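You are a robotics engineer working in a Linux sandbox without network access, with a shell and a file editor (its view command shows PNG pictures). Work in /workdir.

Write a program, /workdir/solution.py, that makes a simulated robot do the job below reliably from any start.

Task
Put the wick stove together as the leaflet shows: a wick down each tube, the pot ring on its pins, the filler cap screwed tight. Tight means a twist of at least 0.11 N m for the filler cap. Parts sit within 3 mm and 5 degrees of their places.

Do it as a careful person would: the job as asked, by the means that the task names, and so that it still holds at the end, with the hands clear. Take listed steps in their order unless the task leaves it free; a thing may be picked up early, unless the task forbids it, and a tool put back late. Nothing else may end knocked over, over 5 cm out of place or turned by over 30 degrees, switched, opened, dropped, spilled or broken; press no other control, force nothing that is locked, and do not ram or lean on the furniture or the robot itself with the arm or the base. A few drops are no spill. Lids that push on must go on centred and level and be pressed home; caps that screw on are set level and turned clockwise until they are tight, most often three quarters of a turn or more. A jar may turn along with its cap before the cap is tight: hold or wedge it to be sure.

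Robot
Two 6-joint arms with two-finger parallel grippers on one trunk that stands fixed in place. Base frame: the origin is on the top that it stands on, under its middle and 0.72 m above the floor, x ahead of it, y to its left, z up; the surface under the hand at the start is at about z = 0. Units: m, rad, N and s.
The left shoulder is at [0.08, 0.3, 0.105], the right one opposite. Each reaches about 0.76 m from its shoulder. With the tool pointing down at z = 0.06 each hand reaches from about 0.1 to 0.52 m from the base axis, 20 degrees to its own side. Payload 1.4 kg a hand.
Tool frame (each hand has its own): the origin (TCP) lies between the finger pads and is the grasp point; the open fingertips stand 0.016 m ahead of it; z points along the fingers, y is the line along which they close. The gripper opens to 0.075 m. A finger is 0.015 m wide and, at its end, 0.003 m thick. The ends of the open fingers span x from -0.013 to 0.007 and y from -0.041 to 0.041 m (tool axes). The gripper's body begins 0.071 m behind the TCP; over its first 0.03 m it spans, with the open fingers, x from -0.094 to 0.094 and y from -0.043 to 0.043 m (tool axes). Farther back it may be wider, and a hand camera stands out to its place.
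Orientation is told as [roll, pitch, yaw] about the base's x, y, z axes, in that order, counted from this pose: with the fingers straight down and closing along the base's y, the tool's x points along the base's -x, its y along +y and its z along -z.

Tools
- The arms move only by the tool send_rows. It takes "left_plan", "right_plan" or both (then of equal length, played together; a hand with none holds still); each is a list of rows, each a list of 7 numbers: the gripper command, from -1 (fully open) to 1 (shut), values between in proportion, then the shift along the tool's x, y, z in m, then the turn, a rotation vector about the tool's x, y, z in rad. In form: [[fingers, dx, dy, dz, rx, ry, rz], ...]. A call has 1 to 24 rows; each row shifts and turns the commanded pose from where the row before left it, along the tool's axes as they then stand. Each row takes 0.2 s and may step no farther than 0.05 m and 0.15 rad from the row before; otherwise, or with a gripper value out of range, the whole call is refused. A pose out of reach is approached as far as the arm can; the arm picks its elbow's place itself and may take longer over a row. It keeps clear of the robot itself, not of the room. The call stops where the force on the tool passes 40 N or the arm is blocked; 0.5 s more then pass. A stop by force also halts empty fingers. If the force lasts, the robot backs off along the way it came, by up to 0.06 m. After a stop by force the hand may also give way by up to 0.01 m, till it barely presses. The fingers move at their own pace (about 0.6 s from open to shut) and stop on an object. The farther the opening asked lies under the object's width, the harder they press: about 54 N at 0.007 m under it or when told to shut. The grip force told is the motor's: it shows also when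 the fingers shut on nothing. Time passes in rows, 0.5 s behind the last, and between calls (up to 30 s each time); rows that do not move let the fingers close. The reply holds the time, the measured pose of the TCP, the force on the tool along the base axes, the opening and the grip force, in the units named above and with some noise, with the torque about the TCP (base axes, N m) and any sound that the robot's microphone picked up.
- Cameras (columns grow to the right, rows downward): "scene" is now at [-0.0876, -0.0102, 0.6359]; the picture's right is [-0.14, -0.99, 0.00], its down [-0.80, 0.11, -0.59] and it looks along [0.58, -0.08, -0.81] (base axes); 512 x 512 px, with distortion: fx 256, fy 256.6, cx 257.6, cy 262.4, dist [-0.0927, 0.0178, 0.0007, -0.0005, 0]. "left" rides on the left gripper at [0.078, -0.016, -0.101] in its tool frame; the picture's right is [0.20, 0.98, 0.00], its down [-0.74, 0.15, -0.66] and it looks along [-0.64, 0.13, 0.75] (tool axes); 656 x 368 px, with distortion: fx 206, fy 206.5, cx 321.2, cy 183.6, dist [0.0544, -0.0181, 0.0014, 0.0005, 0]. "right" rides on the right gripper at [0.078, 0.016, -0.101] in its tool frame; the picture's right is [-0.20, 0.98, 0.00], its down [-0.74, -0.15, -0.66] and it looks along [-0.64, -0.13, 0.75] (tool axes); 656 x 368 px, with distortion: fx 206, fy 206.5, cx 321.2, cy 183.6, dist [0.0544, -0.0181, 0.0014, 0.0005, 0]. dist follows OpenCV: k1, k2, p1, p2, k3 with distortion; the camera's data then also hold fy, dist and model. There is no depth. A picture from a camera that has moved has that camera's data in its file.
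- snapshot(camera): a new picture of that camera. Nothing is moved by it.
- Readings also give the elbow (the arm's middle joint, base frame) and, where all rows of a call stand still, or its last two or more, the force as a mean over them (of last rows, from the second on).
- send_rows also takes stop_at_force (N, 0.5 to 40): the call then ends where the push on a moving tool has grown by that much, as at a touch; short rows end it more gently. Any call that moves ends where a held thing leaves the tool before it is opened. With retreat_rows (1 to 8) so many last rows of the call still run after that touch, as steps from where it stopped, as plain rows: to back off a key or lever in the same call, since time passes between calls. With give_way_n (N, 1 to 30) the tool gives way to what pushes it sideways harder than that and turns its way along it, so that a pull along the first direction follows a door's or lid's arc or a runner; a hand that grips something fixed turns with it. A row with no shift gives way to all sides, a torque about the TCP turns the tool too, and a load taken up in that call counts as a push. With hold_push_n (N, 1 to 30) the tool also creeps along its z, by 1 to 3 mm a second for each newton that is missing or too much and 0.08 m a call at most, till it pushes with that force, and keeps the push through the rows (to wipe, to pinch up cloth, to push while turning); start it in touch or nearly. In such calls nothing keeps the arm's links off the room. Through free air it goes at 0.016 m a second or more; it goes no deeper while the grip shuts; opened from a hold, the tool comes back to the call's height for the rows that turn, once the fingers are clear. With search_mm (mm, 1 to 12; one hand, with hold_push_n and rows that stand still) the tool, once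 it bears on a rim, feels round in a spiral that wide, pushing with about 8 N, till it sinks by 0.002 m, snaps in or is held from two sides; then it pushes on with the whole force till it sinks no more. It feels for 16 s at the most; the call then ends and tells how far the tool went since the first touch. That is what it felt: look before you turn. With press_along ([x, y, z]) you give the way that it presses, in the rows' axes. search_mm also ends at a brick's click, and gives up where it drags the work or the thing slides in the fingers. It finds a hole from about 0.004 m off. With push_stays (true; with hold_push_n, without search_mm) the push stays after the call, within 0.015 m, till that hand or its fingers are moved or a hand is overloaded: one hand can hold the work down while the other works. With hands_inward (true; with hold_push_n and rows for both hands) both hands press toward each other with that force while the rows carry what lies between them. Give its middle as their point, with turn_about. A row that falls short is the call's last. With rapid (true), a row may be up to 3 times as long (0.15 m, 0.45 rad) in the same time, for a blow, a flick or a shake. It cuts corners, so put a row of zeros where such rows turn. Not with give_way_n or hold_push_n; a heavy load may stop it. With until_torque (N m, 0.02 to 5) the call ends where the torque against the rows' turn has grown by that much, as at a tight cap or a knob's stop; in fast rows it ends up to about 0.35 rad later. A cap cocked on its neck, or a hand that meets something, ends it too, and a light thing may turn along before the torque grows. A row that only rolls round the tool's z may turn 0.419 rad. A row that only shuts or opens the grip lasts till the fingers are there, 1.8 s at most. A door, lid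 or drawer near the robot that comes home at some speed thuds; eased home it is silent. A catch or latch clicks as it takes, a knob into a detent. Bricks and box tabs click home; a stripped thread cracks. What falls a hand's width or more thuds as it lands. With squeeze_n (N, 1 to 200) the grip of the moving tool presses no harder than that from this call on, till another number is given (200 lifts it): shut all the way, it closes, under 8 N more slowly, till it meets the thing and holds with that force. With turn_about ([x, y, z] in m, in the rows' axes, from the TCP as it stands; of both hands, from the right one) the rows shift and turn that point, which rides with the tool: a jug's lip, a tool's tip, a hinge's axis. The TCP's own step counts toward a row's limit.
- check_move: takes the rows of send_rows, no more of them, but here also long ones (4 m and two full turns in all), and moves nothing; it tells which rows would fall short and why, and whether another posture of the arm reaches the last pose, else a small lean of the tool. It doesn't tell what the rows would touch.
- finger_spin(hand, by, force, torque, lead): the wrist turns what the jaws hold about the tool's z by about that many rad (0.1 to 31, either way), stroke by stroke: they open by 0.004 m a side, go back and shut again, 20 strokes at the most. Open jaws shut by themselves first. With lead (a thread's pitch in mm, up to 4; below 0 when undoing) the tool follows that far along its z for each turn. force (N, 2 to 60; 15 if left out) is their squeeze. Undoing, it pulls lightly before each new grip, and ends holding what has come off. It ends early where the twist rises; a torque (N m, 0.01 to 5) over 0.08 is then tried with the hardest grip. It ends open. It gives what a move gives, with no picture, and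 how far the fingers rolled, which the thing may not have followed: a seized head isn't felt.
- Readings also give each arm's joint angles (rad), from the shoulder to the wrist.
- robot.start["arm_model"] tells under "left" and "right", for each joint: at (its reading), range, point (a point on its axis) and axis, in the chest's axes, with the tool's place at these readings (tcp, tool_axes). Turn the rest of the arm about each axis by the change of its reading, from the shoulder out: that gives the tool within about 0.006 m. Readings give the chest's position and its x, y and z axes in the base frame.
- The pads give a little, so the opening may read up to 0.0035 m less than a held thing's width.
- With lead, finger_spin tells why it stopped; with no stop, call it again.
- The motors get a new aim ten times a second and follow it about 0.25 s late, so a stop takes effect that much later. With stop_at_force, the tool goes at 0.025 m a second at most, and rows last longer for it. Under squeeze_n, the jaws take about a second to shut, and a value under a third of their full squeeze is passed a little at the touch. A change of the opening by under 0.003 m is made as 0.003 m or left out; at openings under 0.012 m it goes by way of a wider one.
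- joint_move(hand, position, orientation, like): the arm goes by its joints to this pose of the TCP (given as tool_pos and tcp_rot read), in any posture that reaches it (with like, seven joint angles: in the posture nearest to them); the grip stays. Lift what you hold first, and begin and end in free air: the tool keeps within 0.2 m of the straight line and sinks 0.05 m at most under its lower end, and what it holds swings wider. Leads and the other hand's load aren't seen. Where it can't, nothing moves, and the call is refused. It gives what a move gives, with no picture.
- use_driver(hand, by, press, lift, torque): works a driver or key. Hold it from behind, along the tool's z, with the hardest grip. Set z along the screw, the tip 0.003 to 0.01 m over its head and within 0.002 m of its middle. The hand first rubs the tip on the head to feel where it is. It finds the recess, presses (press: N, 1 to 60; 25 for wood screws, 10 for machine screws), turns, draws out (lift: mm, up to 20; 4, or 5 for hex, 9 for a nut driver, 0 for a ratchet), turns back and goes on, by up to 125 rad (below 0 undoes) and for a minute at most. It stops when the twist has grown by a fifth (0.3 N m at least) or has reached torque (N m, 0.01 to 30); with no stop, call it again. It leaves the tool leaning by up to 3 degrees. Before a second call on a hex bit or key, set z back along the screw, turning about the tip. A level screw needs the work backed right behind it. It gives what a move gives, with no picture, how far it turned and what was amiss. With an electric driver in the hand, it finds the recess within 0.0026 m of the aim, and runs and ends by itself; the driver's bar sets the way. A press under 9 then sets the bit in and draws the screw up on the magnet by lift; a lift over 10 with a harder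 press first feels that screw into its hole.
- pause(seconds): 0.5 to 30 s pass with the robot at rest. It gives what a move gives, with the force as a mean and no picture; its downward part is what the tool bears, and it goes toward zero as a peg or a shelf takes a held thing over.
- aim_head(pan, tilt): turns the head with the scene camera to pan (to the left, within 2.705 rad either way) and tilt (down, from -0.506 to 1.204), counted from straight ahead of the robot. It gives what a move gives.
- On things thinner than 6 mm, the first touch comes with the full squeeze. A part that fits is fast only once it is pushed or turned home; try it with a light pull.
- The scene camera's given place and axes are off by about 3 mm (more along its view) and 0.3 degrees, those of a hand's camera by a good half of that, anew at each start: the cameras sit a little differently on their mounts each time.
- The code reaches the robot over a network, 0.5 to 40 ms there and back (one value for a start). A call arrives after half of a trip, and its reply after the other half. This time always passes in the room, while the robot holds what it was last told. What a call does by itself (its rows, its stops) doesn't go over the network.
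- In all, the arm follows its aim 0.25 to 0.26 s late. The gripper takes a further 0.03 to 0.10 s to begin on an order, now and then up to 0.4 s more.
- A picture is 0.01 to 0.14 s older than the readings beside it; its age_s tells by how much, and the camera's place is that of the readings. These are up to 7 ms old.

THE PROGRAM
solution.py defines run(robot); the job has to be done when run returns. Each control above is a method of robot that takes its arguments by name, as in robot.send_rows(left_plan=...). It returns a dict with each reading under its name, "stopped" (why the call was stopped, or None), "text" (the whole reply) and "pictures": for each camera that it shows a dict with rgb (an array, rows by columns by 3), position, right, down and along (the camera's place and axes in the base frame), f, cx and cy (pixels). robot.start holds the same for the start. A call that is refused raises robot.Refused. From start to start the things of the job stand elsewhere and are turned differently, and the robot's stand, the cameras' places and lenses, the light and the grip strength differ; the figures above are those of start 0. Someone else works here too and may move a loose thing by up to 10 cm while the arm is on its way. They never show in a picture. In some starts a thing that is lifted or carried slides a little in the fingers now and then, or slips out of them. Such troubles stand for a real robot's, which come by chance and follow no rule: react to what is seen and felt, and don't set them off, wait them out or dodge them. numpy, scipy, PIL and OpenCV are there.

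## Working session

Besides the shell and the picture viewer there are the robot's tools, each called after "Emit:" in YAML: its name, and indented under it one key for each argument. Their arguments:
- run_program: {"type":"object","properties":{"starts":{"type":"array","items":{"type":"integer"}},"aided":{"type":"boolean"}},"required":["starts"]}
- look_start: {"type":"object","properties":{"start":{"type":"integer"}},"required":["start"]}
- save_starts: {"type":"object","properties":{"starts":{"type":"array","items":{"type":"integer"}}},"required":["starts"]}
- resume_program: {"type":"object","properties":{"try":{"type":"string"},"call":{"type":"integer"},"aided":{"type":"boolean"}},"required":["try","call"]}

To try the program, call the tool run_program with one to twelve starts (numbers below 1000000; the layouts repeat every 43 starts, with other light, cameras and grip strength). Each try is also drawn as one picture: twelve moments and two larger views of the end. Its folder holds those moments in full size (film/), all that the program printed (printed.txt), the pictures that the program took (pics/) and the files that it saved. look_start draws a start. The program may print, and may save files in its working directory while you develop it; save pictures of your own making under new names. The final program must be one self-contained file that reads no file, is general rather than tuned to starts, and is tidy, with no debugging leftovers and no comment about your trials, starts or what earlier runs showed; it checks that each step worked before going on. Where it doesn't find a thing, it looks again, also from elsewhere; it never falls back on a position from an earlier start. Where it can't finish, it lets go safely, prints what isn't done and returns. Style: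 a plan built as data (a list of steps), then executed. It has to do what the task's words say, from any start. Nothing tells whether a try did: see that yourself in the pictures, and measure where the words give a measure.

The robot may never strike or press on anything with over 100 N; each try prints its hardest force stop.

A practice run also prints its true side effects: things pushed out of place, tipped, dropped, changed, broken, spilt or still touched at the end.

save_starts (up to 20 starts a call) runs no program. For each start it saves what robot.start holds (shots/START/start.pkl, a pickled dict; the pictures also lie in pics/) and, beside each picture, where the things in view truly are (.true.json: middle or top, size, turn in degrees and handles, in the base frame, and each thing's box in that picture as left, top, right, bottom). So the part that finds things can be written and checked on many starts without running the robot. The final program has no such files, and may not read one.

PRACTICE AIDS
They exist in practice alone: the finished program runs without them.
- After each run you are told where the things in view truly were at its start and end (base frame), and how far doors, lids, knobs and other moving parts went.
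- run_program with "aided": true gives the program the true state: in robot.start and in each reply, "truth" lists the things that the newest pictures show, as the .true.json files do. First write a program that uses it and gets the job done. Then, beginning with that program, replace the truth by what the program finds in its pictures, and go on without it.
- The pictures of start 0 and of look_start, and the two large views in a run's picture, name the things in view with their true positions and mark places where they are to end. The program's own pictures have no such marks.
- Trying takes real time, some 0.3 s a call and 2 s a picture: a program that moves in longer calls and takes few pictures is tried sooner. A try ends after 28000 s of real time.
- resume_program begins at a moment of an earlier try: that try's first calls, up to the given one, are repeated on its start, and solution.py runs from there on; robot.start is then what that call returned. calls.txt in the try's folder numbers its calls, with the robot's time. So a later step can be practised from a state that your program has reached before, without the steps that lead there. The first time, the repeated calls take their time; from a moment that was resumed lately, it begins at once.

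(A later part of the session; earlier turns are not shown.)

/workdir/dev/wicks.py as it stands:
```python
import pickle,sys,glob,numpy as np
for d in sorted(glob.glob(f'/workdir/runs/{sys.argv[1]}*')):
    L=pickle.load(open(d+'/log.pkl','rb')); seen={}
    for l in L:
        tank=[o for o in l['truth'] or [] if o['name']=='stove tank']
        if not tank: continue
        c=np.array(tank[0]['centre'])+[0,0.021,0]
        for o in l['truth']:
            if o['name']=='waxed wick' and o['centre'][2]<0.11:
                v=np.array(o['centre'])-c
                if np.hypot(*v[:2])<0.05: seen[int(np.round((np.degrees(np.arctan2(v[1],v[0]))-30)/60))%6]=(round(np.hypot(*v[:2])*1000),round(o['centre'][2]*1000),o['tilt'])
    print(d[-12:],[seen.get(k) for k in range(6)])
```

```bash
cd /workdir; cat src/a_geometry.py src/b_shapes.py; tail -n +68 src/d_arm.py
```

```text
from collections import namedtuple
from functools import cached_property

import cv2
import numpy as np
from scipy.linalg import block_diag
from scipy.spatial.transform import Rotation

# ======================================================================================
# Geometry. A pose is a 4 x 4 matrix; lengths are in m, angles in rad.
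# ======================================================================================

UP = np.array([0.0, 0.0, 1.0])
DEG = np.pi / 180
RANDOM = np.random.default_rng(0)


def rot(vector):
    return cv2.Rodrigues(np.asarray(vector, float))[0]


def rot_vector(matrix):
    return Rotation.from_matrix(matrix).as_rotvec()


def rot_x(angle):
    return rot([angle, 0, 0])


def rot_y(angle):
    return rot([0, angle, 0])


def rot_z(angle):
    return rot([0, 0, angle])


def pose_of(axes=None, place=(0, 0, 0)):
    pose = np.eye(4)
    if axes is not None:
        pose[:3, :3] = axes
    pose[:3, 3] = place
    return pose


def inverse(pose):
    return pose_of(pose[:3, :3].T, -pose[:3, :3].T @ pose[:3, 3])


def carry(pose, points):
    return np.asarray(points, float) @ pose[:3, :3].T + pose[:3, 3]


def shifted(pose, by):
    return pose_of(pose[:3, :3], pose[:3, 3] + by)


def turned(pose, vector, about=None):
    """The pose turned by a rotation vector (outer axes) about a point, or its own origin."""
    about = pose[:3, 3] if about is None else np.asarray(about, float)
    turn = rot(vector)
    return pose_of(turn @ pose[:3, :3], about + turn @ (pose[:3, 3] - about))


def nudged(pose, step, about=None):
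    """The pose shifted by step[:3] and turned by step[3:6], in the outer axes."""
    return shifted(turned(pose, step[3:6], about), step[:3])


def gap(start, end):
    """The step that nudges one pose onto another."""
    return np.r_[end[:3, 3] - start[:3, 3], rot_vector(end[:3, :3] @ start[:3, :3].T)]


def lever(offset):
    """Takes a small step about one point to the same step about a point that far from it."""
    matrix = np.eye(6)
    matrix[:3, 3:] = np.cross(np.eye(3), offset).T
    return matrix


def length(vector):
    return float(np.linalg.norm(vector))


def unit(vectors):
    vectors = np.asarray(vectors, float)
    return vectors / np.maximum(np.linalg.norm(vectors, axis=-1, keepdims=True), 1e-12)


def heading(angle):
    angle = np.asarray(angle, float)
    return np.stack([np.cos(angle), np.sin(angle), np.zeros_like(angle)], -1)


def wrapped(angle, period=2 * np.pi):
    return (angle + period / 2) % period - period / 2


def swing(start, end):
    """The shortest rotation vector that takes one direction to another."""
    axis = np.cross(start, end)
    return unit(axis) * np.arctan2(length(axis), np.dot(start, end))


def tilt_of(pose):
    return float(np.arccos(np.clip(pose[2, 2], -1, 1)))


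def yaw_of(pose):
    return float(np.arctan2(pose[1, 0], pose[0, 0]))
# ======================================================================================
# Shapes. Everything is made of tubes and boxes, which give both the edges that a camera
# should see and the room that the arms have to leave.
# ======================================================================================

# How the inside of an edge looks against what lies beside it.
NONE, DARK, TEAL, RED, BRASS, HOLE, PALE, GREY, WHITE, WOOD, STEEL, ANY, CORD = range(-1, 12)
TOP, BOTTOM, BOTH, NEITHER = (1,), (-1,), (1, -1), ()

Solid = namedtuple("Solid", "pose half radius outline face ends")
Edges = namedtuple("Edges", "points along outward looks")


def tube(inner, outer, low, high, outline=NONE, face=NONE, ends=BOTH, at=(0, 0)):
    """The look of its end faces may be a pair: at the outer wall, and at the inner one."""
    radius = (inner + outer) / 2 if inner else 0.0
    return Solid(pose_of(None, [at[0], at[1], (low + high) / 2]),
                 (outer - radius, outer, (high - low) / 2), radius, outline, face, ends)


def box(xs, ys, zs, outline=NONE, face=NONE, ends=BOTH, axes=np.eye(3)):
    low, high = np.array([xs, ys, zs], float).T
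    return Solid(pose_of(axes, axes @ (low + high) / 2), (high - low) / 2, np.nan, outline, face, ends)


class Solids:
    """Tubes and boxes in one frame, laid out for tests on many points at once."""

    def __init__(self, placed):
        pairs = [(pose @ solid.pose, solid) for pose, solids in placed for solid in solids]
        poses = np.array([pose for pose, _ in pairs])
        self.axes = poses[:, :3, :3].transpose(1, 2, 0).reshape(3, -1)
        self.origin = np.einsum("mji,mj->im", poses[:, :3, :3], poses[:, :3, 3]).ravel()
        self.half = np.array([solid.half for _, solid in pairs]).T
        self.radius = np.array([solid.radius for _, solid in pairs])
        self.round = ~np.isnan(self.radius)

    def local(self, points):
        return np.split(points @ self.axes - self.origin, 3, axis=-1)

    def distance(self, points):
        x, y, z = self.local(points)
        dx = np.abs(np.where(self.round, np.sqrt(x * x + y * y) - self.radius, x)) - self.half[0]
        dy = np.where(self.round, -1.0, np.abs(y) - self.half[1])
        dz = np.abs(z) - self.half[2]
        outside = np.sqrt(np.maximum(dx, 0) ** 2 + np.maximum(dy, 0) ** 2 + np.maximum(dz, 0) ** 2)
        return (outside + np.minimum(np.maximum(np.maximum(dx, dy), dz), 0)).min(axis=1)

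    def entry(self, eye, points, slack=0.0007):
        """The share of the way from the eye to each point at which a solid is met; inf if none is."""
        start = self.local(eye)
        way = [np.where(np.abs(end - begin) < 1e-9, 1e-9, end - begin) for begin, end in zip(start, self.local(points))]
        near, far = 0.0, 1.0
        for begin, step, half in zip(start, way, (np.where(self.round, self.half[1], self.half[0]), *self.half[1:])):
            middle, reach = -begin / step, (half - slack) / np.abs(step)
            near, far = np.maximum(near, middle - reach), np.minimum(far, middle + reach)
        square = way[0] ** 2 + way[1] ** 2
        middle = -(start[0] * way[0] + start[1] * way[1]) / square
        miss = start[0] ** 2 + start[1] ** 2 - middle ** 2 * square
        outer = np.where(self.round, self.half[1] - slack, 9.0)
        bore = np.where(self.radius > 0, self.radius - self.half[0] + slack, 0.0)
        outer, bore = (np.sqrt(np.maximum(radius ** 2 - miss, 0) / square) for radius in (outer, bore))
        near, far = np.maximum(near, middle - outer), np.minimum(far, middle + outer)
        near = np.where(np.abs(near - middle) < bore, middle + bore, near)
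        return np.where(near < far, near, np.inf).min(axis=1)

    def hide(self, eye, points, fringe):
        """Which points are out of an eye's sight, or within a fringe round the outline of something before them."""
        well_before = 1 - 8 * fringe / np.linalg.norm(points - eye, axis=1)
        return (self.entry(eye, points) < 1) | (self.entry(eye, points, -fringe) < well_before)


def balls_hide(balls, eye, points):
    way, to_ball = points - eye, balls[:, :3] - eye
    square = (way ** 2).sum(axis=1)[:, None]
    dot = way @ to_ball.T
    share = np.clip(dot / square, 0, 1)
    return ((to_ball ** 2).sum(axis=1) - 2 * share * dot + share ** 2 * square < balls[:, 3] ** 2).any(axis=1)


def spaced(span, spacing, least=1):
    count = max(least, round(span / spacing))
    return (np.arange(count) + 0.5) * span / count, span / count


def walls_of(solid):
    """A tube's walls: their radius, and 1 for the outer one or -1 for the inner one."""
    return [(solid.half[1], 1)] + ([(solid.radius - solid.half[0], -1)] if solid.radius else [])


def borders_of(solid, spacing):
    """Runs of points where two faces meet: points, steps along, both normals, the first face's look."""
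    half = np.array(solid.half)
    if np.isnan(solid.radius):
        x, y, z = np.eye(3)
        for wall, run in ((x, y), (y, -x), (-x, -y), (-y, x)):
            for first, way, face in [(end * z, run, solid.face) for end in solid.ends] + [(run, z, NONE)]:
                places, step = spaced(2 * np.abs(way) @ half, spacing)
                yield (first + wall - way) * half + places[:, None] * way, step * way, first, wall, face
        return
    for radius, side in walls_of(solid):
        places, step = spaced(2 * np.pi * radius, spacing, 10)
        out = heading(places / radius)
        for end in solid.ends:
            face = np.broadcast_to(solid.face, 2)[int(side < 0)]
            yield radius * out + end * half[2] * UP, step * np.cross(UP, out), end * UP, side * out, face


class Shape:
    """A rigid thing's form. Its z is its upright axis; folds tells how often it repeats about it.

    Mimicry is how much better than other shapes it fits edges that aren't its own."""

    def __init__(self, solids, folds=0, spacing=0.004, mimicry=0.0):
        self.solids, self.folds, self.mimicry = solids, folds, mimicry
        self.body = Solids([(np.eye(4), solids)])
        borders, flanks = [], []
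        for solid in solids:
            if solid.outline == NONE and solid.face == NONE:
                continue
            for points, *vectors, face in borders_of(solid, spacing):
                vectors = [np.broadcast_to(vector, points.shape) @ solid.pose[:3, :3].T for vector in vectors]
                borders.append(np.c_[(carry(solid.pose, points), *vectors, np.tile([face, solid.outline], (len(points), 1)))])
            if not np.isnan(solid.radius):
                places, step = spaced(2 * solid.half[2], spacing)
                flanks += [(*(solid.pose[:3, 3] + (z - solid.half[2]) * UP), solid.half[1], side, step, solid.outline)
                           for z in places for side in (1, -1)]
        self.borders, self.flanks = np.vstack(borders), np.array(flanks).reshape(-1, 7)

    @cached_property
    def hull(self):
        """Points on the edges of all its solids."""
        return np.vstack([carry(solid.pose, run[0]) for solid in self.solids
                          for run in borders_of(solid._replace(ends=BOTH), 0.014)])

    @cached_property
    def middle(self):
        return np.array([0, 0, (self.hull[:, 2].min() + self.hull[:, 2].max()) / 2])

    @cached_property
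    def size(self):
        return np.linalg.norm(self.hull - self.middle, axis=1).max()

    def edges(self, eye):
        """The edges that show to an eye, all in the shape's own frame."""
        points, along, first, second, (face, outline) = *np.split(self.borders[:, :12], 4, axis=1), self.borders[:, 12:].T
        sees_first, sees_second = (((eye - points) * normal).sum(axis=1) > 0 for normal in (first, second))
        looks = np.where(sees_first & (face != NONE), face, np.where(sees_first != sees_second, outline, NONE))
        centres, (radius, side, step, flank_looks) = self.flanks[:, :3], self.flanks[:, 3:].T
        dx, dy = (eye - centres)[:, :2].T
        out = heading(np.arctan2(dy, dx) + side * np.arccos(np.minimum(radius / np.hypot(dx, dy), 1)))
        looks = np.r_[looks, np.where(np.hypot(dx, dy) > radius, flank_looks, NONE)].astype(int)
        points, seen = np.r_[points, centres + radius[:, None] * out], looks != NONE
        seen[seen] = self.body.entry(eye, points[seen]) > 1
        return Edges(points[seen], np.r_[along, step[:, None] * UP][seen],
                     np.r_[np.where(sees_first[:, None], second, first), out][seen], looks[seen])


class Outline:
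    """The dark outline of something that is always seen from the same side, as chains of corners."""

    mimicry = 0.0

    def __init__(self, chains):
        runs = []
        for corners in chains:
            for start, end in zip(corners, corners[1:]):
                places, step = spaced(length(end - start), 0.0015)
                points = start + places[:, None] * unit(end - start)
                runs.append(np.c_[points, np.tile(step * unit(end - start), (len(points), 1)), points - corners.mean(axis=0)])
        self.runs = np.vstack(runs)

    def edges(self, _):
        return Edges(*np.split(self.runs, 3, axis=1), np.full(len(self.runs), DARK))

def finger_section(z):
    """A finger's span in the tool's x, and its thickness, at a place along the tool's z."""
    back = np.interp(z, [-0.052, -0.04, 0.012, 0.019], [-0.094, -0.059, -0.012, -0.005])
    front = np.interp(z, [-0.07, 0.012, 0.019], [0.009, 0.007, 0.004])
    return back, front, np.interp(z, [-0.052, -0.01, 0.019], [0.025, 0.007, 0.003])


def _finger_balls():
    balls = [(-0.089, y, -0.059, 0.011) for y in (0.006, 0.022)]
    for z in (0.0165, 0.012, 0.006, 0.0, -0.007, -0.014, -0.022, -0.031, -0.042, -0.056):
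        back, front, thick = finger_section(z)
        count = int(np.ceil((front - back - thick) / max(0.005, 0.7 * thick))) + 1
        balls += [(x, thick / 2, z, thick / 2) for x in np.linspace(back + thick / 2, front - thick / 2, count)]
    return np.array(balls)


def _palm_balls(side):
    balls = [(x, y, -0.08, 0.016) for x in np.linspace(-0.084, -0.004, 5) for y in (-0.032, -0.011, 0.011, 0.032)]
    balls += [(-0.044, 0, z, 0.035) for z in (-0.115, -0.14, -0.165, -0.19)]
    balls += [(-0.082, y, -0.1, 0.019) for y in (-0.008, 0.008)]
    camera = np.array([0.086, -0.018 * SIDES[side], -0.11])
    balls += [(*(camera + share * (np.array([-0.012, 0, -0.125]) - camera)), 0.008) for share in (0.25, 0.4, 0.55, 0.7, 0.85)]
    return np.array(balls + [(*camera, 0.02)])


FINGER_CORNERS = np.array([(-0.0278, 0.0375, -0.012), (-0.0087, 0.0375, 0.0135), (-0.0023, 0.0375, 0.0165),
                           (0.0065, 0.0388, 0.0188), (0.0061, 0.0441, -0.008)])
OPEN_FINGERS = Outline([FINGER_CORNERS, FINGER_CORNERS * [1, -1, 1]])
FINGER_BALLS = _finger_balls()
PALM_BALLS = {side: _palm_balls(side) for side in SIDES}
SHOULDER_BALLS = np.array([(*(arm_foot(side) - drop * UP), 0.072) for side in SIDES for drop in (0, 0.05)])


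def hand_balls(side, opening):
    """Balls (x, y, z, radius) that fill the fingers and the gripper's body, in the tool frame."""
    finger = FINGER_BALLS + [0, opening / 2, 0, 0]
    return np.vstack([finger, finger * [1, -1, 1, 1], PALM_BALLS[side]])


def carry_balls(pose, balls):
    return np.c_[carry(pose, balls[:, :3]), balls[:, 3]]


def link_balls(side, joints):
    """Balls along the upper arm, and along the forearm and wrist."""
    (shoulder, elbow, end, wrist), joint_axes, _ = links(side, joints)
    share = np.linspace(0, 1, 7)[:, None]
    upper = np.c_[shoulder + share * (elbow - shoulder), [0.05, 0.04, 0.036, 0.036, 0.038, 0.045, 0.052]]
    knee = elbow + 0.06 * unit(np.cross(end - elbow, joint_axes[1]))
    fore = np.c_[knee + share * (end - knee), [0.05, 0.04, 0.034, 0.032, 0.032, 0.036, 0.042]]
    return upper, np.vstack([fore, np.r_[wrist + 0.055 * SIDES[side] * joint_axes[4], 0.038]])
```

```bash
cd /workdir; cat src/e_vision.py src/f_belief.py; cat dev/build.sh dev/drops.py; python3 dev/wicks.py 030
```

```text
# ======================================================================================
# Vision: laying a shape's edges onto those in a picture.
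# ======================================================================================

Trace = namedtuple("Trace", "pixels normals looks weights slopes")
Match = namedtuple("Match", "pose pull firmness score extent evidence")
CHANCE_SCORE, CLEAR_SCORE, EDGE_NOISE = 0.3, 0.43, 1.0


def likeness(rgb):
    """One value for each look. Their differences don't depend on the light's strength or colour."""
    r, g, b = np.moveaxis(np.log(np.maximum(rgb, 0) + 8), -1, 0)
    grey, light = -2 * np.abs(r - b), (r + g + b) / 3
    return np.stack([-np.maximum(np.maximum(r, g), b), (g + b) / 2 - r, r - 1.8 * g + 0.8 * b, g - b, -b, b,
                     grey, (b + grey) / 2, r + g - b, grey - light, light, light], -1)


class Picture:
    def __init__(self, shot):
        axes = Rotation.from_matrix(np.c_[shot["right"], shot["down"], shot["along"]]).as_matrix()
        self.told = pose_of(axes, shot["position"])
        self.rgb = cv2.GaussianBlur(np.asarray(shot["rgb"], np.float32), (0, 0), 0.6)
        self.focal, self.centre = np.array([shot["f"], shot["fy"]]), np.array([shot["cx"], shot["cy"]]) - 0.5
        self.bend = shot["dist"]
        self.level, self.maps = np.median(likeness(self.rgb[::4, ::4])[..., CORD]), {}

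    def pixels(self, camera, points):
        """Where points show; NaN for those that lie outside the picture."""
        seen = carry(inverse(camera), points)
        x, y = np.moveaxis(seen[..., :2] / np.maximum(seen[..., 2:], 1e-6), -1, 0)
        k1, k2, p1, p2, _ = self.bend
        r2 = x * x + y * y
        scale = 1 + k1 * r2 + k2 * r2 * r2
        pixels = self.centre + self.focal * np.stack([x * scale + 2 * p1 * x * y + p2 * (r2 + 2 * x * x),
                                                      y * scale + 2 * p2 * x * y + p1 * (r2 + 2 * y * y)], -1)
        inside = (r2 < 3.6) & (pixels > 3).all(axis=-1) & (pixels < np.array(self.rgb.shape[1::-1]) - 4).all(axis=-1)
        return np.where(inside[..., None], pixels, np.nan)

    def trace(self, camera, shape, pose, hides=None):
        """A shape's visible edges, and how their pixels move with a small step of its pose."""
        points, along, outward, looks = shape.edges(carry(inverse(pose), camera[:3, 3]))
        points = carry(pose, points)
        around = self.pixels(camera, points[:, None] + 1e-4 * np.eye(4, 3, -1))
        seen = ~np.isnan(around).any(axis=(1, 2))
        if hides:
            seen[seen] = ~hides(points[seen])
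        points, looks, pixels = points[seen], looks[seen], around[seen, 0]
        slopes = (around[seen, 1:] - around[seen, :1]).transpose(0, 2, 1) / 1e-4
        along, outward = (np.einsum("nij,nj->ni", slopes @ pose[:3, :3], vectors[seen]) for vectors in (along, outward))
        normals = unit(along[:, ::-1] * [1, -1])
        normals *= np.where((normals * outward).sum(axis=1) < 0, -1, 1)[:, None]
        slopes = np.concatenate([slopes, np.cross((points - pose[:3, 3])[:, None], slopes)], axis=2)
        return Trace(pixels, normals, looks, np.minimum(np.linalg.norm(along, axis=1) / 3, 1), slopes)

    def agreement(self, trace, moves, blur):
        """For each set of moves of a trace's pixels, how much edge of the right look lies under it."""
        if blur not in self.maps:
            self.maps[blur] = likeness(cv2.GaussianBlur(self.rgb, (0, 0), 0.6 * blur)).astype(np.float16)
        height, width = self.rgb.shape[:2]
        sides = []
        for side in (-blur, blur):
            spots = (trace.pixels + side * trace.normals + 0.5 + moves).astype(np.int32)
            sides.append(self.maps[blur][spots[..., 1].clip(0, height - 1), spots[..., 0].clip(0, width - 1), trace.looks])
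        contrasts = np.subtract(*sides, dtype=np.float32)
        return np.tanh(np.where(trace.looks >= ANY, np.abs(contrasts), contrasts) / 0.4) @ trace.weights

    def edges_across(self, trace, reach):
        """How far out along each normal the picture's edges lie, and how well they have the look."""
        steps = np.arange(-reach - 2.5, reach + 2.6, 0.5)
        profile = 0
        for aside in (-1, 0, 1):
            line = trace.pixels + aside * trace.normals[:, ::-1] * [1, -1]
            spots = (line[:, None] + steps[:, None] * trace.normals[:, None]).astype(np.float32)
            profile = profile + cv2.remap(self.rgb, spots, None, cv2.INTER_CUBIC, borderMode=cv2.BORDER_REPLICATE) / 3
        rise = np.linalg.norm(profile[:, 5:-3] - profile[:, 3:-5], axis=-1)
        before, here, after = rise[:, :-2], rise[:, 1:-1], rise[:, 2:]
        offsets = steps[5:-5] + np.clip(0.25 * (before - after) / np.minimum(before - 2 * here + after, -1e-6), -1, 1)
        values = likeness(profile)
        contrasts = values[:, 2:-8] - values[:, 8:-2]
        contrasts[..., ANY] = np.abs(contrasts[..., [DARK, PALE, ANY]]).max(axis=-1)
        contrasts[..., CORD] = contrasts[..., ANY] * np.interp(values[:, 2:-8, CORD] - self.level, [-0.9, -0.5], [0, 1])
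        contrasts[..., WHITE] = contrasts[..., PALE] * np.interp(values[:, 2:-8, GREY], [-1.3, -0.9], [0, 1])
        contrasts[..., STEEL] = np.maximum(contrasts[..., ANY], contrasts[..., GREY])
        clear = np.maximum(contrasts[np.arange(len(profile)), :, trace.looks] - 0.03, 0)
        return offsets, ((here >= before) & (here > after)) * np.tanh(clear / 0.2) * np.tanh(here / 5)


def thinned(trace, count):
    keep = np.unique(np.linspace(0, len(trace.looks) - 1, count).astype(int))
    trace = Trace(*(column[keep] for column in trace))
    return trace._replace(weights=trace.weights / trace.weights.sum())


def likely_steps(picture, trace, spread):
    """The few steps, within a spread, after which the edges lie best; found by a narrowing random search."""
    values, vectors = np.linalg.eigh(spread)
    root = vectors * np.sqrt(np.maximum(values, 0))
    trace = thinned(trace, 90)
    slopes = (trace.slopes @ root).astype(np.float32)
    sway = np.sqrt((slopes ** 2).sum(axis=1).mean(axis=0))
    if length(sway) < 1.5:
        return [np.zeros(6)]
    tries = RANDOM.normal(size=(int(np.clip(250 * length(sway), 600, 4000)), 6))
    for blur, keep in ((4, 80), (2.5, 40), (1.5, 20), (1.5, 20)):
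        moves = (tries.astype(np.float32) @ slopes.reshape(-1, 6).T).reshape(len(tries), -1, 2)
        best = tries[np.argsort(0.004 * (tries ** 2).sum(axis=1) - picture.agreement(trace, moves, blur))[:keep]]
        tries = np.r_[best, np.repeat(best, 16, axis=0)
                      + RANDOM.normal(size=(16 * keep, 6)) * np.minimum(0.5 * blur / (sway + 1e-9), 0.5)]
    picked = [best[0]]
    for step in best:
        if len(picked) < 3 and all(length((step - other) * sway) > 3 for other in picked):
            picked.append(step)
    return [root @ step for step in picked]


def polish(picture, trace_at, pose, spread, step):
    """Draws the edges onto the picture's from a first step on, held by the spread about the pose."""
    for width in (3.0, 2.0, 1.4, 1.0, 0.9, 0.8):
        trace = trace_at(nudged(pose, step))
        if trace.weights.sum() < 3:
            return None
        offsets, strengths = picture.edges_across(trace, np.ceil(2 * width))
        strengths = strengths * np.exp(-0.5 * (offsets / width) ** 2)
        offsets = offsets[np.arange(len(offsets)), strengths.argmax(axis=1)]
        weights = strengths.max(axis=1) * trace.weights
        slopes = np.einsum("ni,nij->nj", trace.normals, trace.slopes)
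        firmness = (slopes.T * weights) @ slopes / EDGE_NOISE ** 2
        pull = np.linalg.solve(np.eye(6) + firmness @ spread, (slopes.T * weights) @ offsets / EDGE_NOISE ** 2 + firmness @ step)
        step = spread @ pull
    extent, worth = trace.weights.sum(), weights.sum() - 0.4 * pull @ step
    return Match(nudged(pose, step), pull, firmness, worth / extent, extent, worth - CHANCE_SCORE * extent)


def discounted(match, share):
    return match._replace(score=match.score - share, evidence=match.evidence - share * match.extent)


def is_fair(match):
    """Whether a match is better than chance; the less outline shows, the better it has to lie."""
    return match is not None and match.score > CHANCE_SCORE + 2.5 / match.extent


def is_clear(match):
    return match is not None and match.score > CLEAR_SCORE + 3 / match.extent


def fit(picture, camera, shape, pose, spread, hides):
    """The best match of a shape that is expected at a pose, with that covariance; None if out of sight."""
    def trace_at(where):
        return picture.trace(camera, shape, where, hides)

    trace = trace_at(pose)
    if trace.weights.sum() < 3:
        return None
    matches = [polish(picture, trace_at, pose, spread, step) for step in likely_steps(picture, trace, spread)]
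    best = max(filter(None, matches), default=None, key=lambda match: match.evidence)
    return best and discounted(best, shape.mimicry)
# ======================================================================================
# Belief. The arms and cameras aren't quite where they are read, so one Kalman filter
# learns their errors together with the poses of the things.
# ======================================================================================


def doubt(shift, turn, lift=None, spin=None):
    """Standard deviations of a pose: mm sideways, degrees of tilt, mm upward, degrees about z."""
    return np.r_[1e-3 * np.array([shift, shift, shift if lift is None else lift]),
                 DEG * np.array([turn, turn, turn if spin is None else spin])]


SIGHTING_NOISE = np.diag(doubt(0.25, 0.18) ** 2)


class Belief:
    def __init__(self):
        self.spread = np.zeros((0, 0))
        self.members = []

    def enrol(self, member, doubts):
        self.members.append(member)
        self.spread = block_diag(self.spread, np.diag(doubts ** 2))
        return slice(len(self.spread) - len(doubts), len(self.spread))

    def loosen(self, slot, leeway, keep=1.0):
        self.spread[slot] *= np.reshape(keep, (-1, 1))
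        self.spread[:, slot] *= keep
        self.spread[slot, slot] += leeway @ leeway.T

    def spread_of(self, slopes):
        return slopes @ self.spread @ slopes.T + SIGHTING_NOISE

    def learn(self, slopes, match):
        gain = self.spread @ slopes.T
        change = gain @ match.pull
        self.spread -= gain @ np.linalg.solve(np.eye(6) + match.firmness @ self.spread_of(slopes), match.firmness) @ gain.T
        self.spread = (self.spread + self.spread.T) / 2
        for member in self.members:
            member.correct(change[member.slot])

    def insist(self, slopes, step, doubts):
        """Learns that what the slopes tell of is off by a step, give or take the doubts."""
        firmness = np.diag(doubts ** -2)
        pull = np.linalg.solve(np.eye(6) + firmness @ self.spread_of(slopes), firmness @ step)
        self.learn(slopes, Match(None, pull, firmness, 1, 0, 0))


class Body:
    """Something with an uncertain pose that rides on a parent, or on the robot's base."""

    def __init__(self, belief, parent, pose, doubts):
        self.belief, self.parent, self.pose = belief, parent, pose
        self.slot = belief.enrol(self, doubts)

    def parent_frame(self):
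        return self.parent.frame() if self.parent else np.eye(4)

    def frame(self):
        return self.parent_frame() @ self.pose

    def sway(self, at):
        """How each error in the belief moves the body, as a step about a point."""
        slopes = self.parent.sway(at) if self.parent else np.zeros((6, len(self.belief.spread)))
        axes = self.parent_frame()[:3, :3]
        slopes[:, self.slot] += lever(at - self.frame()[:3, 3]) @ block_diag(axes, axes)
        return slopes

    def correct(self, step):
        self.pose = nudged(self.pose, step)

    def leeway(self, doubts):
        return np.diag(doubts)

    def loosen(self, doubts):
        self.belief.loosen(self.slot, self.leeway(doubts))

    def put(self, parent, frame, doubts):
        """Forgets what was known, and takes the body to be at a frame."""
        self.parent = parent
        self.pose = inverse(self.parent_frame()) @ frame
        self.belief.loosen(self.slot, self.leeway(doubts), keep=0.0)

    def ride(self, parent):
        """Changes the parent and keeps what is known."""
        frame = self.frame()
        slopes = self.sway(frame[:3, 3]) - parent.sway(frame[:3, 3])
        self.parent, self.pose = parent, inverse(parent.frame()) @ frame
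        back = parent.frame()[:3, :3].T
        change = np.eye(len(self.belief.spread))
        change[self.slot] = block_diag(back, back) @ slopes
        self.belief.spread = change @ self.belief.spread @ change.T


class Thing(Body):
    def __init__(self, belief, name, shape, kind=None):
        super().__init__(belief, None, np.eye(4), doubt(0, 0))
        self.name, self.shape, self.kind = name, shape, kind
        self.known = self.fitted = False
        self.missed_at = np.full(3, np.inf)

    def held(self):
        return isinstance(self.parent, Arm)

    def leeway(self, doubts):
        """The steps that it may have made. It turns about its middle, or about where it is pinched."""
        pivot = self.parent.hold.pinch if self.held() else carry(self.pose, self.shape.middle)
        return lever(self.pose[:3, 3] - pivot) * doubts

    def middle(self):
        return carry(self.frame(), self.shape.middle)

    def hull(self):
        return carry(self.frame(), self.shape.hull)
#!/bin/bash
cd /workdir; python3 - "$@" <<'P'
import glob,sys
t="\n\n".join(open(f).read().strip("\n")+"\n" for f in sorted(glob.glob('src/*.py')))
for n in sys.argv[1:]: t+=open(f'dev/{n}.py').read()
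open('solution.py','w').write(t); compile(t,'solution.py','exec'); print(len(t.split("\n")),'lines')
P


# dev: let parts fall on their way, to exercise the recovery
_DROP_NAMES = ["wick", "inner sleeve", "flame spreader", "wind shield", "outer sleeve", "pot ring", "filler cap"]
_DROP_P = {"wick": 0.34, "pot ring": 0.5}
_decided, _rng, _armed = set(), None, [False]
_set_down = set_down
def set_down(bench, part, step, move):
    global _rng
    _rng = _rng or np.random.default_rng(int(abs(bench.robot.start["left_tool_pos"][2]) * 1e4 + abs(bench.head.pose[0, 3]) * 1e7))
    _armed[0] = part not in _decided and part.name in _DROP_NAMES and _rng.random() < _DROP_P.get(part.name, 0.8)
    _decided.add(part)
    return _set_down(bench, part, step, move)
_send = Arm.send
def _send_drop(arm, aims, **k):
    if _armed[0] and arm.load and len(aims) > 8:
        _armed[0] = False
        n = int(_rng.uniform(0.1, 0.95) * (len(aims) - 2))
        _send(arm, aims[:n])
        arm.fingers = 1 - 2 * min((arm.hold.grip.width + 0.012) / FULL_OPENING, 1)
        _send(arm, aims[n:n + 2] + aims[n + 1:n + 2])
        print("DROPPED", arm.load.name, arm.load.middle().round(3), "stove", arm.load.belief.members[6].frame()[:2, 3].round(3) if 0 else _P.bench.stove.frame()[:2, 3].round(3))
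        arm.fingers = SHUT
        _send(arm, [arm.aim] * 4)
        raise Setback("dev drop")
    return _send(arm, aims, **k)
Arm.send = _send_drop
_persist2 = persist
def persist(bench, attempt):
    ok = _persist2(bench, attempt)
    if not ok and attempt is do_next_step:
        part = to_do(bench)[0][0]
        print("GAVE UP ON", part.name, part.known, part.middle().round(3), round(tilt_of(part.frame()) / DEG))
        for arm in bench.arms:
            if arm.load: _persist2(bench, clear_hands)
        part.fitted = True
        return True
    return ok
030_start244 [(38, 94, 0), (38, 94, 0), (39, 94, 0), (40, 94, 0), (40, 94, 0), (39, 94, 0)]
030_start245 [(38, 94, 0), (39, 94, 0), (39, 94, 0), (39, 94, 0), (40, 94, 0), (39, 94, 0)]
030_start246 [(38, 94, 0), (39, 94, 0), (38, 94, 0), (39, 94, 0), (40, 94, 0), (39, 94, 0)]
030_start247 [(38, 94, 0), (38, 94, 0), (39, 94, 0), (40, 94, 0), (39, 94, 0), (39, 94, 0)]
030_start248 [(38, 94, 0), (38, 94, 0), (38, 94, 0), (39, 94, 0), (40, 94, 0), (39, 94, 0)]
030_start250 [(39, 94, 0), (39, 94, 0), (39, 94, 0), (39, 94, 0), (39, 94, 0), (39, 94, 0)]
030_start252 [(38, 94, 0), (38, 94, 0), (39, 94, 0), (39, 94, 0), (40, 94, 0), (39, 94, 0)]
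030_start253 [(38, 94, 0), (39, 94, 0), (39, 94, 0), (40, 94, 0), (39, 94, 0), (39, 94, 0)]
030_start254 [(39, 94, 0), (39, 94, 0), (38, 94, 0), (39, 94, 0), (38, 94, 0), (39, 94, 0)]
030_start255 [(39, 94, 0), (39, 94, 0), (39, 94, 0), (39, 94, 0), (39, 94, 0), (39, 94, 0)]
030_start256 [(38, 94, 0), (39, 94, 0), (39, 94, 0), (39, 94, 0), (39, 94, 0), (38, 94, 0)]
030_start257 [(38, 94, 0), (39, 94, 0), (39, 94, 0), (39, 94, 0), (39, 94, 0), (39, 94, 0)]
```

```bash
cd /workdir; dev/build.sh hooks drops
```

```text
2258 lines
```

Emit:
run_program:
  starts: [260,261,262,263,264,265]
  aided: true

```text
start 260: the program ran to its end; ended at 1150 s after 658 calls; force stops 0; side effects: none; picture: runs/032_start260/film.png
truly, at the start (base frame, m): waxed wick middle [0.34, 0.195, 0.044], turned -90.0 degrees; waxed wick middle [0.38, 0.195, 0.044], turned -90.0 degrees; waxed wick middle [0.34, 0.155, 0.044], turned -90.0 degrees; waxed wick middle [0.38, 0.155, 0.044], turned -90.0 degrees; inner sleeve middle [0.457, 0.155, 0.053], turned 178.0 degrees; outer sleeve middle [0.235, 0.316, 0.055], turned -141.0 degrees; wind shield middle [0.48, 0.353, 0.043], turned 100.0 degrees; flame spreader middle [0.254, -0.342, 0.028], turned -101.0 degrees; pot ring middle [0.42, -0.336, 0.039], turned -90.0 degrees; wick stove leaflet middle [0.628, -0.29, 0.133], turned -90.0 degrees; stove tank middle [0.315, -0.041, 0.111], turned -90.0 degrees; wick board middle [0.36, -0.03, 0.022], turned -90.0 degrees
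truly, at the end (base frame, m): inner sleeve middle [0.315, -0.021, 0.143], turned 52.0 degrees; outer sleeve middle [0.315, -0.021, 0.145], turned -163.0 degrees; wind shield middle [0.314, -0.021, 0.133], turned 9.0 degrees; flame spreader middle [0.314, -0.02, 0.186], turned -17.0 degrees; pot ring middle [0.314, -0.012, 0.207], turned -90.0 degrees; filler cap middle [0.313, -0.148, 0.082], turned 91.0 degrees; stove tank middle [0.314, -0.041, 0.111], turned -91.0 degrees; wick stove leaflet middle [0.652, -0.295, 0.133], turned -91.0 degrees; wick board middle [0.36, -0.03, 0.022], turned -90.0 degrees
[246 t=405] DROPPED inner sleeve [0.379 0.033 0.211] stove [ 0.318 -0.016]
[247 t=409] setback: dev drop
[350 t=593] DROPPED wind shield [0.483 0.216 0.183] stove [ 0.318 -0.017]
[351 t=594] setback: dev drop
[421 t=710] DROPPED outer sleeve [0.272 0.257 0.166] stove [ 0.318 -0.017]
[422 t=712] setback: dev drop
[491 t=828] DROPPED pot ring [ 0.448 -0.219  0.245] stove [ 0.318 -0.017]
[492 t=830] setback: dev drop
[652 t=1141] twist on the cap: 0.49 N m
[658 t=1150] the stove is put together
[658 t=1150] finished; cpu 312

start 261: the program ran to its end; ended at 4846 s after 1895 calls; force stops 0; side effects: ks inner was dropped, not set down; ks spreader was dropped, not set down; ks outer was dropped, not set down; picture: runs/032_start261/film.png
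truly, at the start (base frame, m): waxed wick middle [0.3, 0.195, 0.044], turned -90.0 degrees; waxed wick middle [0.34, 0.195, 0.044], turned -90.0 degrees; waxed wick middle [0.38, 0.195, 0.044], turned -90.0 degrees; waxed wick middle [0.34, 0.155, 0.044], turned -90.0 degrees; waxed wick middle [0.38, 0.155, 0.044], turned -90.0 degrees; inner sleeve middle [0.522, 0.166, 0.053], turned -168.0 degrees; outer sleeve middle [0.203, 0.351, 0.055], turned 36.0 degrees; wind shield middle [0.452, 0.345, 0.043], turned -105.0 degrees; flame spreader middle [0.204, -0.363, 0.028], turned 59.0 degrees; pot ring middle [0.42, -0.336, 0.039], turned -90.0 degrees; filler cap middle [0.295, -0.246, 0.024], turned -96.0 degrees; wick stove leaflet middle [0.628, -0.29, 0.133], turned -90.0 degrees; stove tank middle [0.315, -0.041, 0.111], turned -90.0 degrees; wick board middle [0.36, -0.03, 0.022], turned -90.0 degrees
truly, at the end (base frame, m): waxed wick middle [0.409, 0.156, 0.039], turned -99.0 degrees; inner sleeve middle [0.315, -0.02, 0.143], turned 101.0 degrees; outer sleeve middle [0.445, 0.293, 0.055], turned -102.0 degrees; wind shield middle [0.315, -0.021, 0.133], turned 169.0 degrees; flame spreader middle [0.315, -0.021, 0.186], turned -179.0 degrees; pot ring middle [0.307, -0.024, 0.207], turned 30.0 degrees; filler cap middle [0.315, -0.148, 0.082], turned 91.0 degrees; wick stove leaflet middle [0.628, -0.29, 0.133], turned -90.0 degrees; stove tank middle [0.315, -0.041, 0.111], turned -90.0 degrees; wick board middle [0.36, -0.03, 0.022], turned -90.0 degrees
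ck [0.409 0.126 0.198] stove [ 0.318 -0.018]
[550 t=1260] setback: dev drop
[564 t=1295] setback: no hand can take the wick
[605 t=1375] setback: the wick isn't where it was
[655 t=1562] setback: the wick isn't to be found
[702 t=1726] setback: the wick isn't to be found
[754 t=1896] setback: the wick isn't to be found
[805 t=2080] setback: the wick isn't to be found
[854 t=2250] setback: the wick isn't to be found
[903 t=2415] setback: the wick isn't to be found
[954 t=2586] setback: the wick isn't to be found
[1003 t=2746] setback: the wick isn't to be found
[1053 t=2931] setback: the wick isn't to be found
[1053 t=2931] GAVE UP ON wick False [0.382 0.157 0.045] 0
[1070 t=2969] DROPPED inner sleeve [ 0.317 -0.039  0.262] stove [ 0.317 -0.018]
[1071 t=2974] setback: dev drop
[1144 t=3145] DROPPED flame spreader [ 0.325 -0.171  0.196] stove [ 0.317 -0.018]
[1145 t=3147] setback: dev drop
[1241 t=3314] DROPPED outer sleeve [0.335 0.198 0.256] stove [ 0.317 -0.019]
[1242 t=3315] setback: dev drop
[1268 t=3387] setback: no hand can take the outer sleeve
[1281 t=3431] setback: the left arm has no place to go to
[1290 t=3456] setback: the left arm has no place to go to
[1298 t=3477] setback: the left arm has no place to go to
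[1308 t=3505] setback: the left arm has no place to go to
[1315 t=3521] setback: the left arm has no place to go to
[1362 t=3724] setback: the outer sleeve isn't to be found
[1376 t=3772] setback: no hand can take the outer sleeve
[1385 t=3801] setback: the left arm has no place to go to
[1385 t=3801] GAVE UP ON outer sleeve True [0.16  0.362 0.051] 90
[1432 t=3888] DROPPED filler cap [ 0.34  -0.21   0.123] stove [ 0.317 -0.018]
[1433 t=3891] setback: dev drop
[1467 t=3964] setback: the left arm has no place to go to
[1476 t=3988] setback: the left arm has no place to go to
[1485 t=4013] setback: the left arm has no place to go to
[1492 t=4029] setback: the left arm has no place to go to
[1506 t=4060] setback: a pose is out of the left arm's reach
[1511 t=4070] setback: the left arm stopped: stopped in row 24 (left hand): the held thing left the tool; the commanded pose is now the measured one
[1602 t=4264] setback: no hand can take the outer sleeve
[1678 t=4431] setback: no hand can take the outer sleeve
[1757 t=4605] setback: no hand can take the outer sleeve
[1757 t=4605] GAVE UP ON outer sleeve True [0.446 0.295 0.057] 180
[1889 t=4837] twist on the cap: 0.38 N m
[1895 t=4846] the stove is put together
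[1895 t=4846] finished; cpu 1948

start 262: the program ran to its end; ended at 1699 s after 840 calls; force stops 0; side effects: none; picture: runs/032_start262/film.png
truly, at the start (base frame, m): waxed wick middle [0.3, 0.295, 0.044], turned -90.0 degrees; waxed wick middle [0.34, 0.295, 0.044], turned -90.0 degrees; waxed wick middle [0.38, 0.295, 0.044], turned -90.0 degrees; waxed wick middle [0.3, 0.255, 0.044], turned -90.0 degrees; waxed wick middle [0.34, 0.255, 0.044], turned -90.0 degrees; waxed wick middle [0.38, 0.255, 0.044], turned -90.0 degrees; inner sleeve middle [0.496, 0.229, 0.053], turned 21.0 degrees; outer sleeve middle [0.274, 0.387, 0.055], turned -179.0 degrees; wind shield middle [0.542, 0.406, 0.04], turned -2.0 degrees; flame spreader middle [0.199, -0.176, 0.028], turned -128.0 degrees; pot ring middle [0.42, -0.236, 0.039], turned -90.0 degrees; filler cap middle [0.295, -0.297, 0.024], turned -68.0 degrees; wick board middle [0.36, 0.07, 0.022], turned -90.0 degrees; stove tank middle [0.315, 0.059, 0.111], turned -90.0 degrees; wick stove leaflet middle [0.628, -0.19, 0.133], turned -90.0 degrees
truly, at the end (base frame, m): inner sleeve middle [0.314, 0.08, 0.143], turned 70.0 degrees; outer sleeve middle [0.316, 0.079, 0.145], turned 106.0 degrees; wind shield middle [0.314, 0.078, 0.133], turned -91.0 degrees; flame spreader middle [0.315, 0.08, 0.186], turned -68.0 degrees; pot ring middle [0.315, 0.089, 0.207], turned -90.0 degrees; filler cap middle [0.314, -0.048, 0.082], turned 69.0 degrees; stove tank middle [0.315, 0.059, 0.111], turned -90.0 degrees; wick board middle [0.36, 0.07, 0.022], turned -90.0 degrees; wick stove leaflet middle [0.628, -0.19, 0.133], turned -90.0 degrees
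[143 t=320] DROPPED wick [0.391 0.144 0.226] stove [0.312 0.08 ]
[144 t=322] setback: dev drop
[260 t=519] DROPPED wick [0.348 0.059 0.167] stove [0.312 0.08 ]
[261 t=521] setback: dev drop
[300 t=643] setback: the left arm has no place to go to
[440 t=991] DROPPED inner sleeve [0.438 0.174 0.149] stove [0.313 0.08 ]
[441 t=995] setback: dev drop
[491 t=1084] DROPPED flame spreader [ 0.306 -0.018  0.254] stove [0.313 0.08 ]
[492 t=1086] setback: dev drop
[603 t=1278] DROPPED outer sleeve [0.316 0.084 0.27 ] stove [0.313 0.08 ]
[604 t=1280] setback: dev drop
[668 t=1389] DROPPED pot ring [ 0.432 -0.073  0.249] stove [0.312 0.08 ]
[669 t=1390] setback: dev drop
[834 t=1690] twist on the cap: 0.63 N m
[840 t=1699] the stove is put together
[840 t=1699] finished; cpu 567

start 263: the program ran to its end; ended at 3557 s after 1245 calls; force stops 0; side effects: ks spreader was dropped, not set down; ks outer was dropped, not set down; ks shield was dropped, not set down; ks inner was dropped, not set down; picture: runs/032_start263/film.png
truly, at the start (base frame, m): waxed wick middle [0.34, 0.195, 0.044], turned -90.0 degrees; waxed wick middle [0.38, 0.195, 0.044], turned -90.0 degrees; waxed wick middle [0.34, 0.155, 0.044], turned -90.0 degrees; waxed wick middle [0.38, 0.155, 0.044], turned -90.0 degrees; inner sleeve middle [0.513, 0.058, 0.053], turned -40.0 degrees; outer sleeve middle [0.203, 0.187, 0.055], turned 54.0 degrees; wind shield middle [0.489, 0.289, 0.043], turned 57.0 degrees; flame spreader middle [0.237, -0.277, 0.028], turned -143.0 degrees; pot ring middle [0.42, -0.336, 0.039], turned -90.0 degrees; filler cap middle [0.277, -0.438, 0.024], turned 162.0 degrees; wick stove leaflet middle [0.633, -0.273, 0.133], turned -90.0 degrees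; stove tank middle [0.315, -0.041, 0.111], turned -90.0 degrees; wick board middle [0.36, -0.03, 0.022], turned -90.0 degrees
truly, at the end (base frame, m): waxed wick middle [0.349, -0.04, 0.094], turned -90.0 degrees; inner sleeve middle [0.314, -0.021, 0.143], turned 98.0 degrees; outer sleeve middle [0.315, -0.02, 0.145], turned 80.0 degrees; wind shield middle [0.587, 0.005, 0.035], turned 87.0 degrees; flame spreader middle [0.315, -0.022, 0.186], turned 171.0 degrees; pot ring middle [0.307, -0.025, 0.207], turned 30.0 degrees; filler cap middle [0.315, -0.148, 0.082], turned 16.0 degrees; wick stove leaflet middle [0.634, -0.277, 0.133], turned -90.0 degrees; stove tank middle [0.315, -0.041, 0.111], turned -90.0 degrees; wick board middle [0.36, -0.03, 0.022], turned -90.0 degrees
[226 t=438] DROPPED inner sleeve [ 0.339 -0.019  0.215] stove [ 0.321 -0.02 ]
[227 t=443] setback: dev drop
[291 t=558] DROPPED flame spreader [ 0.32  -0.026  0.225] stove [ 0.32 -0.02]
[292 t=560] setback: dev drop
[313 t=616] setback: the flame spreader has moved
[358 t=742] setback: the flame spreader isn't where it was
[407 t=830] DROPPED wind shield [0.385 0.039 0.31 ] stove [ 0.32 -0.02]
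[408 t=831] setback: dev drop
[514 t=1277] setback: the wind shield isn't to be found
[556 t=1453] setback: the left arm has no place to go to
[603 t=1655] setback: the wind shield isn't to be found
[609 t=1674] setback: the left arm fell short
[658 t=1869] setback: the wind shield isn't to be found
[706 t=2059] setback: the wind shield isn't to be found
[754 t=2255] setback: the wind shield isn't to be found
[806 t=2459] setback: the wind shield isn't to be found
[856 t=2649] setback: the wind shield isn't to be found
[856 t=2649] GAVE UP ON wind shield False [0.385 0.039 0.313] 13
[874 t=2689] DROPPED outer sleeve [0.314 0.095 0.316] stove [ 0.32 -0.02]
[875 t=2691] setback: dev drop
[1048 t=3104] DROPPED filler cap [ 0.296 -0.32   0.088] stove [ 0.32 -0.02]
[1049 t=3107] setback: dev drop
[1239 t=3548] twist on the cap: 0.36 N m
[1245 t=3557] the stove is put together
[1245 t=3557] finished; cpu 1582

start 264: the program ran to its end; ended at 4104 s after 1378 calls; force stops 0; side effects: ks spreader was dropped, not set down; ks inner was dropped, not set down; ks grate was dropped, not set down; ks shield was dropped, not set down; picture: runs/032_start264/film.png
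truly, at the start (base frame, m): waxed wick middle [0.34, 0.195, 0.044], turned -90.0 degrees; waxed wick middle [0.38, 0.195, 0.044], turned -90.0 degrees; waxed wick middle [0.34, 0.155, 0.044], turned -90.0 degrees; waxed wick middle [0.38, 0.155, 0.044], turned -90.0 degrees; inner sleeve middle [0.581, 0.01, 0.029], turned 87.0 degrees; outer sleeve middle [0.207, 0.189, 0.055], turned 38.0 degrees; wind shield middle [0.534, 0.351, 0.039], turned 77.0 degrees; flame spreader middle [0.232, -0.41, 0.028], turned -102.0 degrees; pot ring middle [0.42, -0.336, 0.039], turned -90.0 degrees; filler cap middle [0.174, -0.195, 0.015], turned -99.0 degrees; wick stove leaflet middle [0.628, -0.29, 0.133], turned -90.0 degrees; stove tank middle [0.315, -0.041, 0.111], turned -90.0 degrees; wick board middle [0.36, -0.03, 0.022], turned -90.0 degrees
truly, at the end (base frame, m): waxed wick middle [0.297, 0.104, 0.019], turned -131.0 degrees; inner sleeve middle [0.32, -0.02, 0.143], turned 21.0 degrees; outer sleeve middle [0.32, -0.02, 0.145], turned 55.0 degrees; wind shield middle [0.319, -0.019, 0.133], turned 13.0 degrees; flame spreader middle [0.319, -0.02, 0.186], turned -12.0 degrees; pot ring middle [0.372, -0.238, 0.033], turned -13.0 degrees; filler cap middle [0.174, -0.195, 0.015], turned -99.0 degrees; stove tank middle [0.319, -0.04, 0.111], turned -93.0 degrees; wick board middle [0.36, -0.03, 0.022], turned -90.0 degrees
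 setback: there is no place to put the pot ring down
[1279 t=3861] setback: there is no place to put the pot ring down
[1280 t=3861] setback: there is no place to put the pot ring down
[1281 t=3861] setback: there is no place to put the pot ring down
[1282 t=3861] setback: there is no place to put the pot ring down
[1283 t=3861] setback: there is no place to put the pot ring down
[1284 t=3861] setback: there is no place to put the pot ring down
[1285 t=3861] setback: there is no place to put the pot ring down
[1287 t=3871] setback: the right arm has no free way
[1293 t=3890] setback: the right arm has no free way
[1317 t=3968] setback: the right arm fell short
[1328 t=4000] setback: the right arm has no free way
[1332 t=4011] setback: the right arm has no free way
[1334 t=4015] setback: the right arm has no free way
[1342 t=4043] setback: the right arm has no free way
[1344 t=4047] setback: the right arm has no free way
[1356 t=4090] setback: the right arm has no free way
[1360 t=4101] setback: the right arm has no free way
[1360 t=4101] GAVE UP ON filler cap True [ 0.174 -0.192  0.016] 88
[1360 t=4101] setback: there is no place to put the pot ring down
[1361 t=4101] setback: there is no place to put the pot ring down
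[1362 t=4101] setback: there is no place to put the pot ring down
[1363 t=4101] setback: there is no place to put the pot ring down
[1364 t=4101] setback: there is no place to put the pot ring down
[1365 t=4101] setback: there is no place to put the pot ring down
[1366 t=4101] setback: there is no place to put the pot ring down
[1367 t=4101] setback: there is no place to put the pot ring down
[1368 t=4101] setback: there is no place to put the pot ring down
[1369 t=4101] setback: there is no place to put the pot ring down
[1369 t=4101] setback: there is no place to put the pot ring down
[1370 t=4101] setback: there is no place to put the pot ring down
[1371 t=4101] setback: there is no place to put the pot ring down
[1372 t=4101] setback: there is no place to put the pot ring down
[1373 t=4101] setback: there is no place to put the pot ring down
[1374 t=4101] setback: there is no place to put the pot ring down
[1375 t=4101] setback: there is no place to put the pot ring down
[1376 t=4101] setback: there is no place to put the pot ring down
[1377 t=4101] setback: there is no place to put the pot ring down
[1378 t=4101] setback: there is no place to put the pot ring down
[1378 t=4101] the stove is put together
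[1378 t=4101] finished; cpu 1975

start 265: the program ran to its end; ended at 1973 s after 910 calls; force stops 0; side effects: ks shield was dropped, not set down; ks outer was dropped, not set down; ks spreader was dropped, not set down; ks inner was dropped, not set down; picture: runs/032_start265/film.png
truly, at the start (base frame, m): waxed wick middle [0.3, 0.295, 0.044], turned -90.0 degrees; waxed wick middle [0.34, 0.295, 0.044], turned -90.0 degrees; waxed wick middle [0.38, 0.295, 0.044], turned -90.0 degrees; waxed wick middle [0.3, 0.255, 0.044], turned -90.0 degrees; waxed wick middle [0.34, 0.255, 0.044], turned -90.0 degrees; waxed wick middle [0.38, 0.255, 0.044], turned -90.0 degrees; inner sleeve middle [0.481, 0.074, 0.053], turned -57.0 degrees; outer sleeve middle [0.25, 0.452, 0.055], turned -99.0 degrees; wind shield middle [0.489, 0.453, 0.043], turned 144.0 degrees; flame spreader middle [0.201, -0.212, 0.028], turned -154.0 degrees; pot ring middle [0.42, -0.236, 0.039], turned -90.0 degrees; filler cap middle [0.222, -0.347, 0.024], turned -65.0 degrees; wick board middle [0.36, 0.07, 0.022], turned -90.0 degrees; stove tank middle [0.315, 0.059, 0.111], turned -90.0 degrees; wick stove leaflet middle [0.628, -0.19, 0.133], turned -90.0 degrees
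truly, at the end (base frame, m): inner sleeve middle [0.315, 0.08, 0.143], turned 1.0 degrees; outer sleeve middle [0.316, 0.08, 0.145], turned 174.0 degrees; wind shield middle [0.316, 0.08, 0.133], turned 35.0 degrees; flame spreader middle [0.315, 0.08, 0.186], turned -132.0 degrees; pot ring middle [0.315, 0.09, 0.207], turned -90.0 degrees; filler cap middle [0.315, -0.048, 0.082], turned -176.0 degrees; stove tank middle [0.315, 0.059, 0.111], turned -90.0 degrees; wick board middle [0.36, 0.07, 0.022], turned -90.0 degrees; wick stove leaflet middle [0.628, -0.19, 0.133], turned -90.0 degrees
[204 t=388] DROPPED wick [0.388 0.11  0.17 ] stove [0.318 0.078]
[205 t=390] setback: dev drop
[335 t=669] DROPPED inner sleeve [0.461 0.111 0.209] stove [0.318 0.078]
[336 t=674] setback: dev drop
[386 t=766] DROPPED flame spreader [ 0.283 -0.049  0.249] stove [0.318 0.078]
[387 t=769] setback: dev drop
[449 t=900] DROPPED wind shield [0.442 0.196 0.245] stove [0.318 0.079]
[450 t=902] setback: dev drop
[534 t=1092] DROPPED outer sleeve [0.386 0.264 0.266] stove [0.318 0.078]
[535 t=1093] setback: dev drop
[617 t=1439] setback: no hand can take the outer sleeve
[735 t=1660] DROPPED filler cap [ 0.232 -0.256  0.088] stove [0.319 0.078]
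[736 t=1663] setback: dev drop
[904 t=1964] twist on the cap: 0.36 N m
[910 t=1973] the stove is put together
[910 t=1973] finished; cpu 725
```

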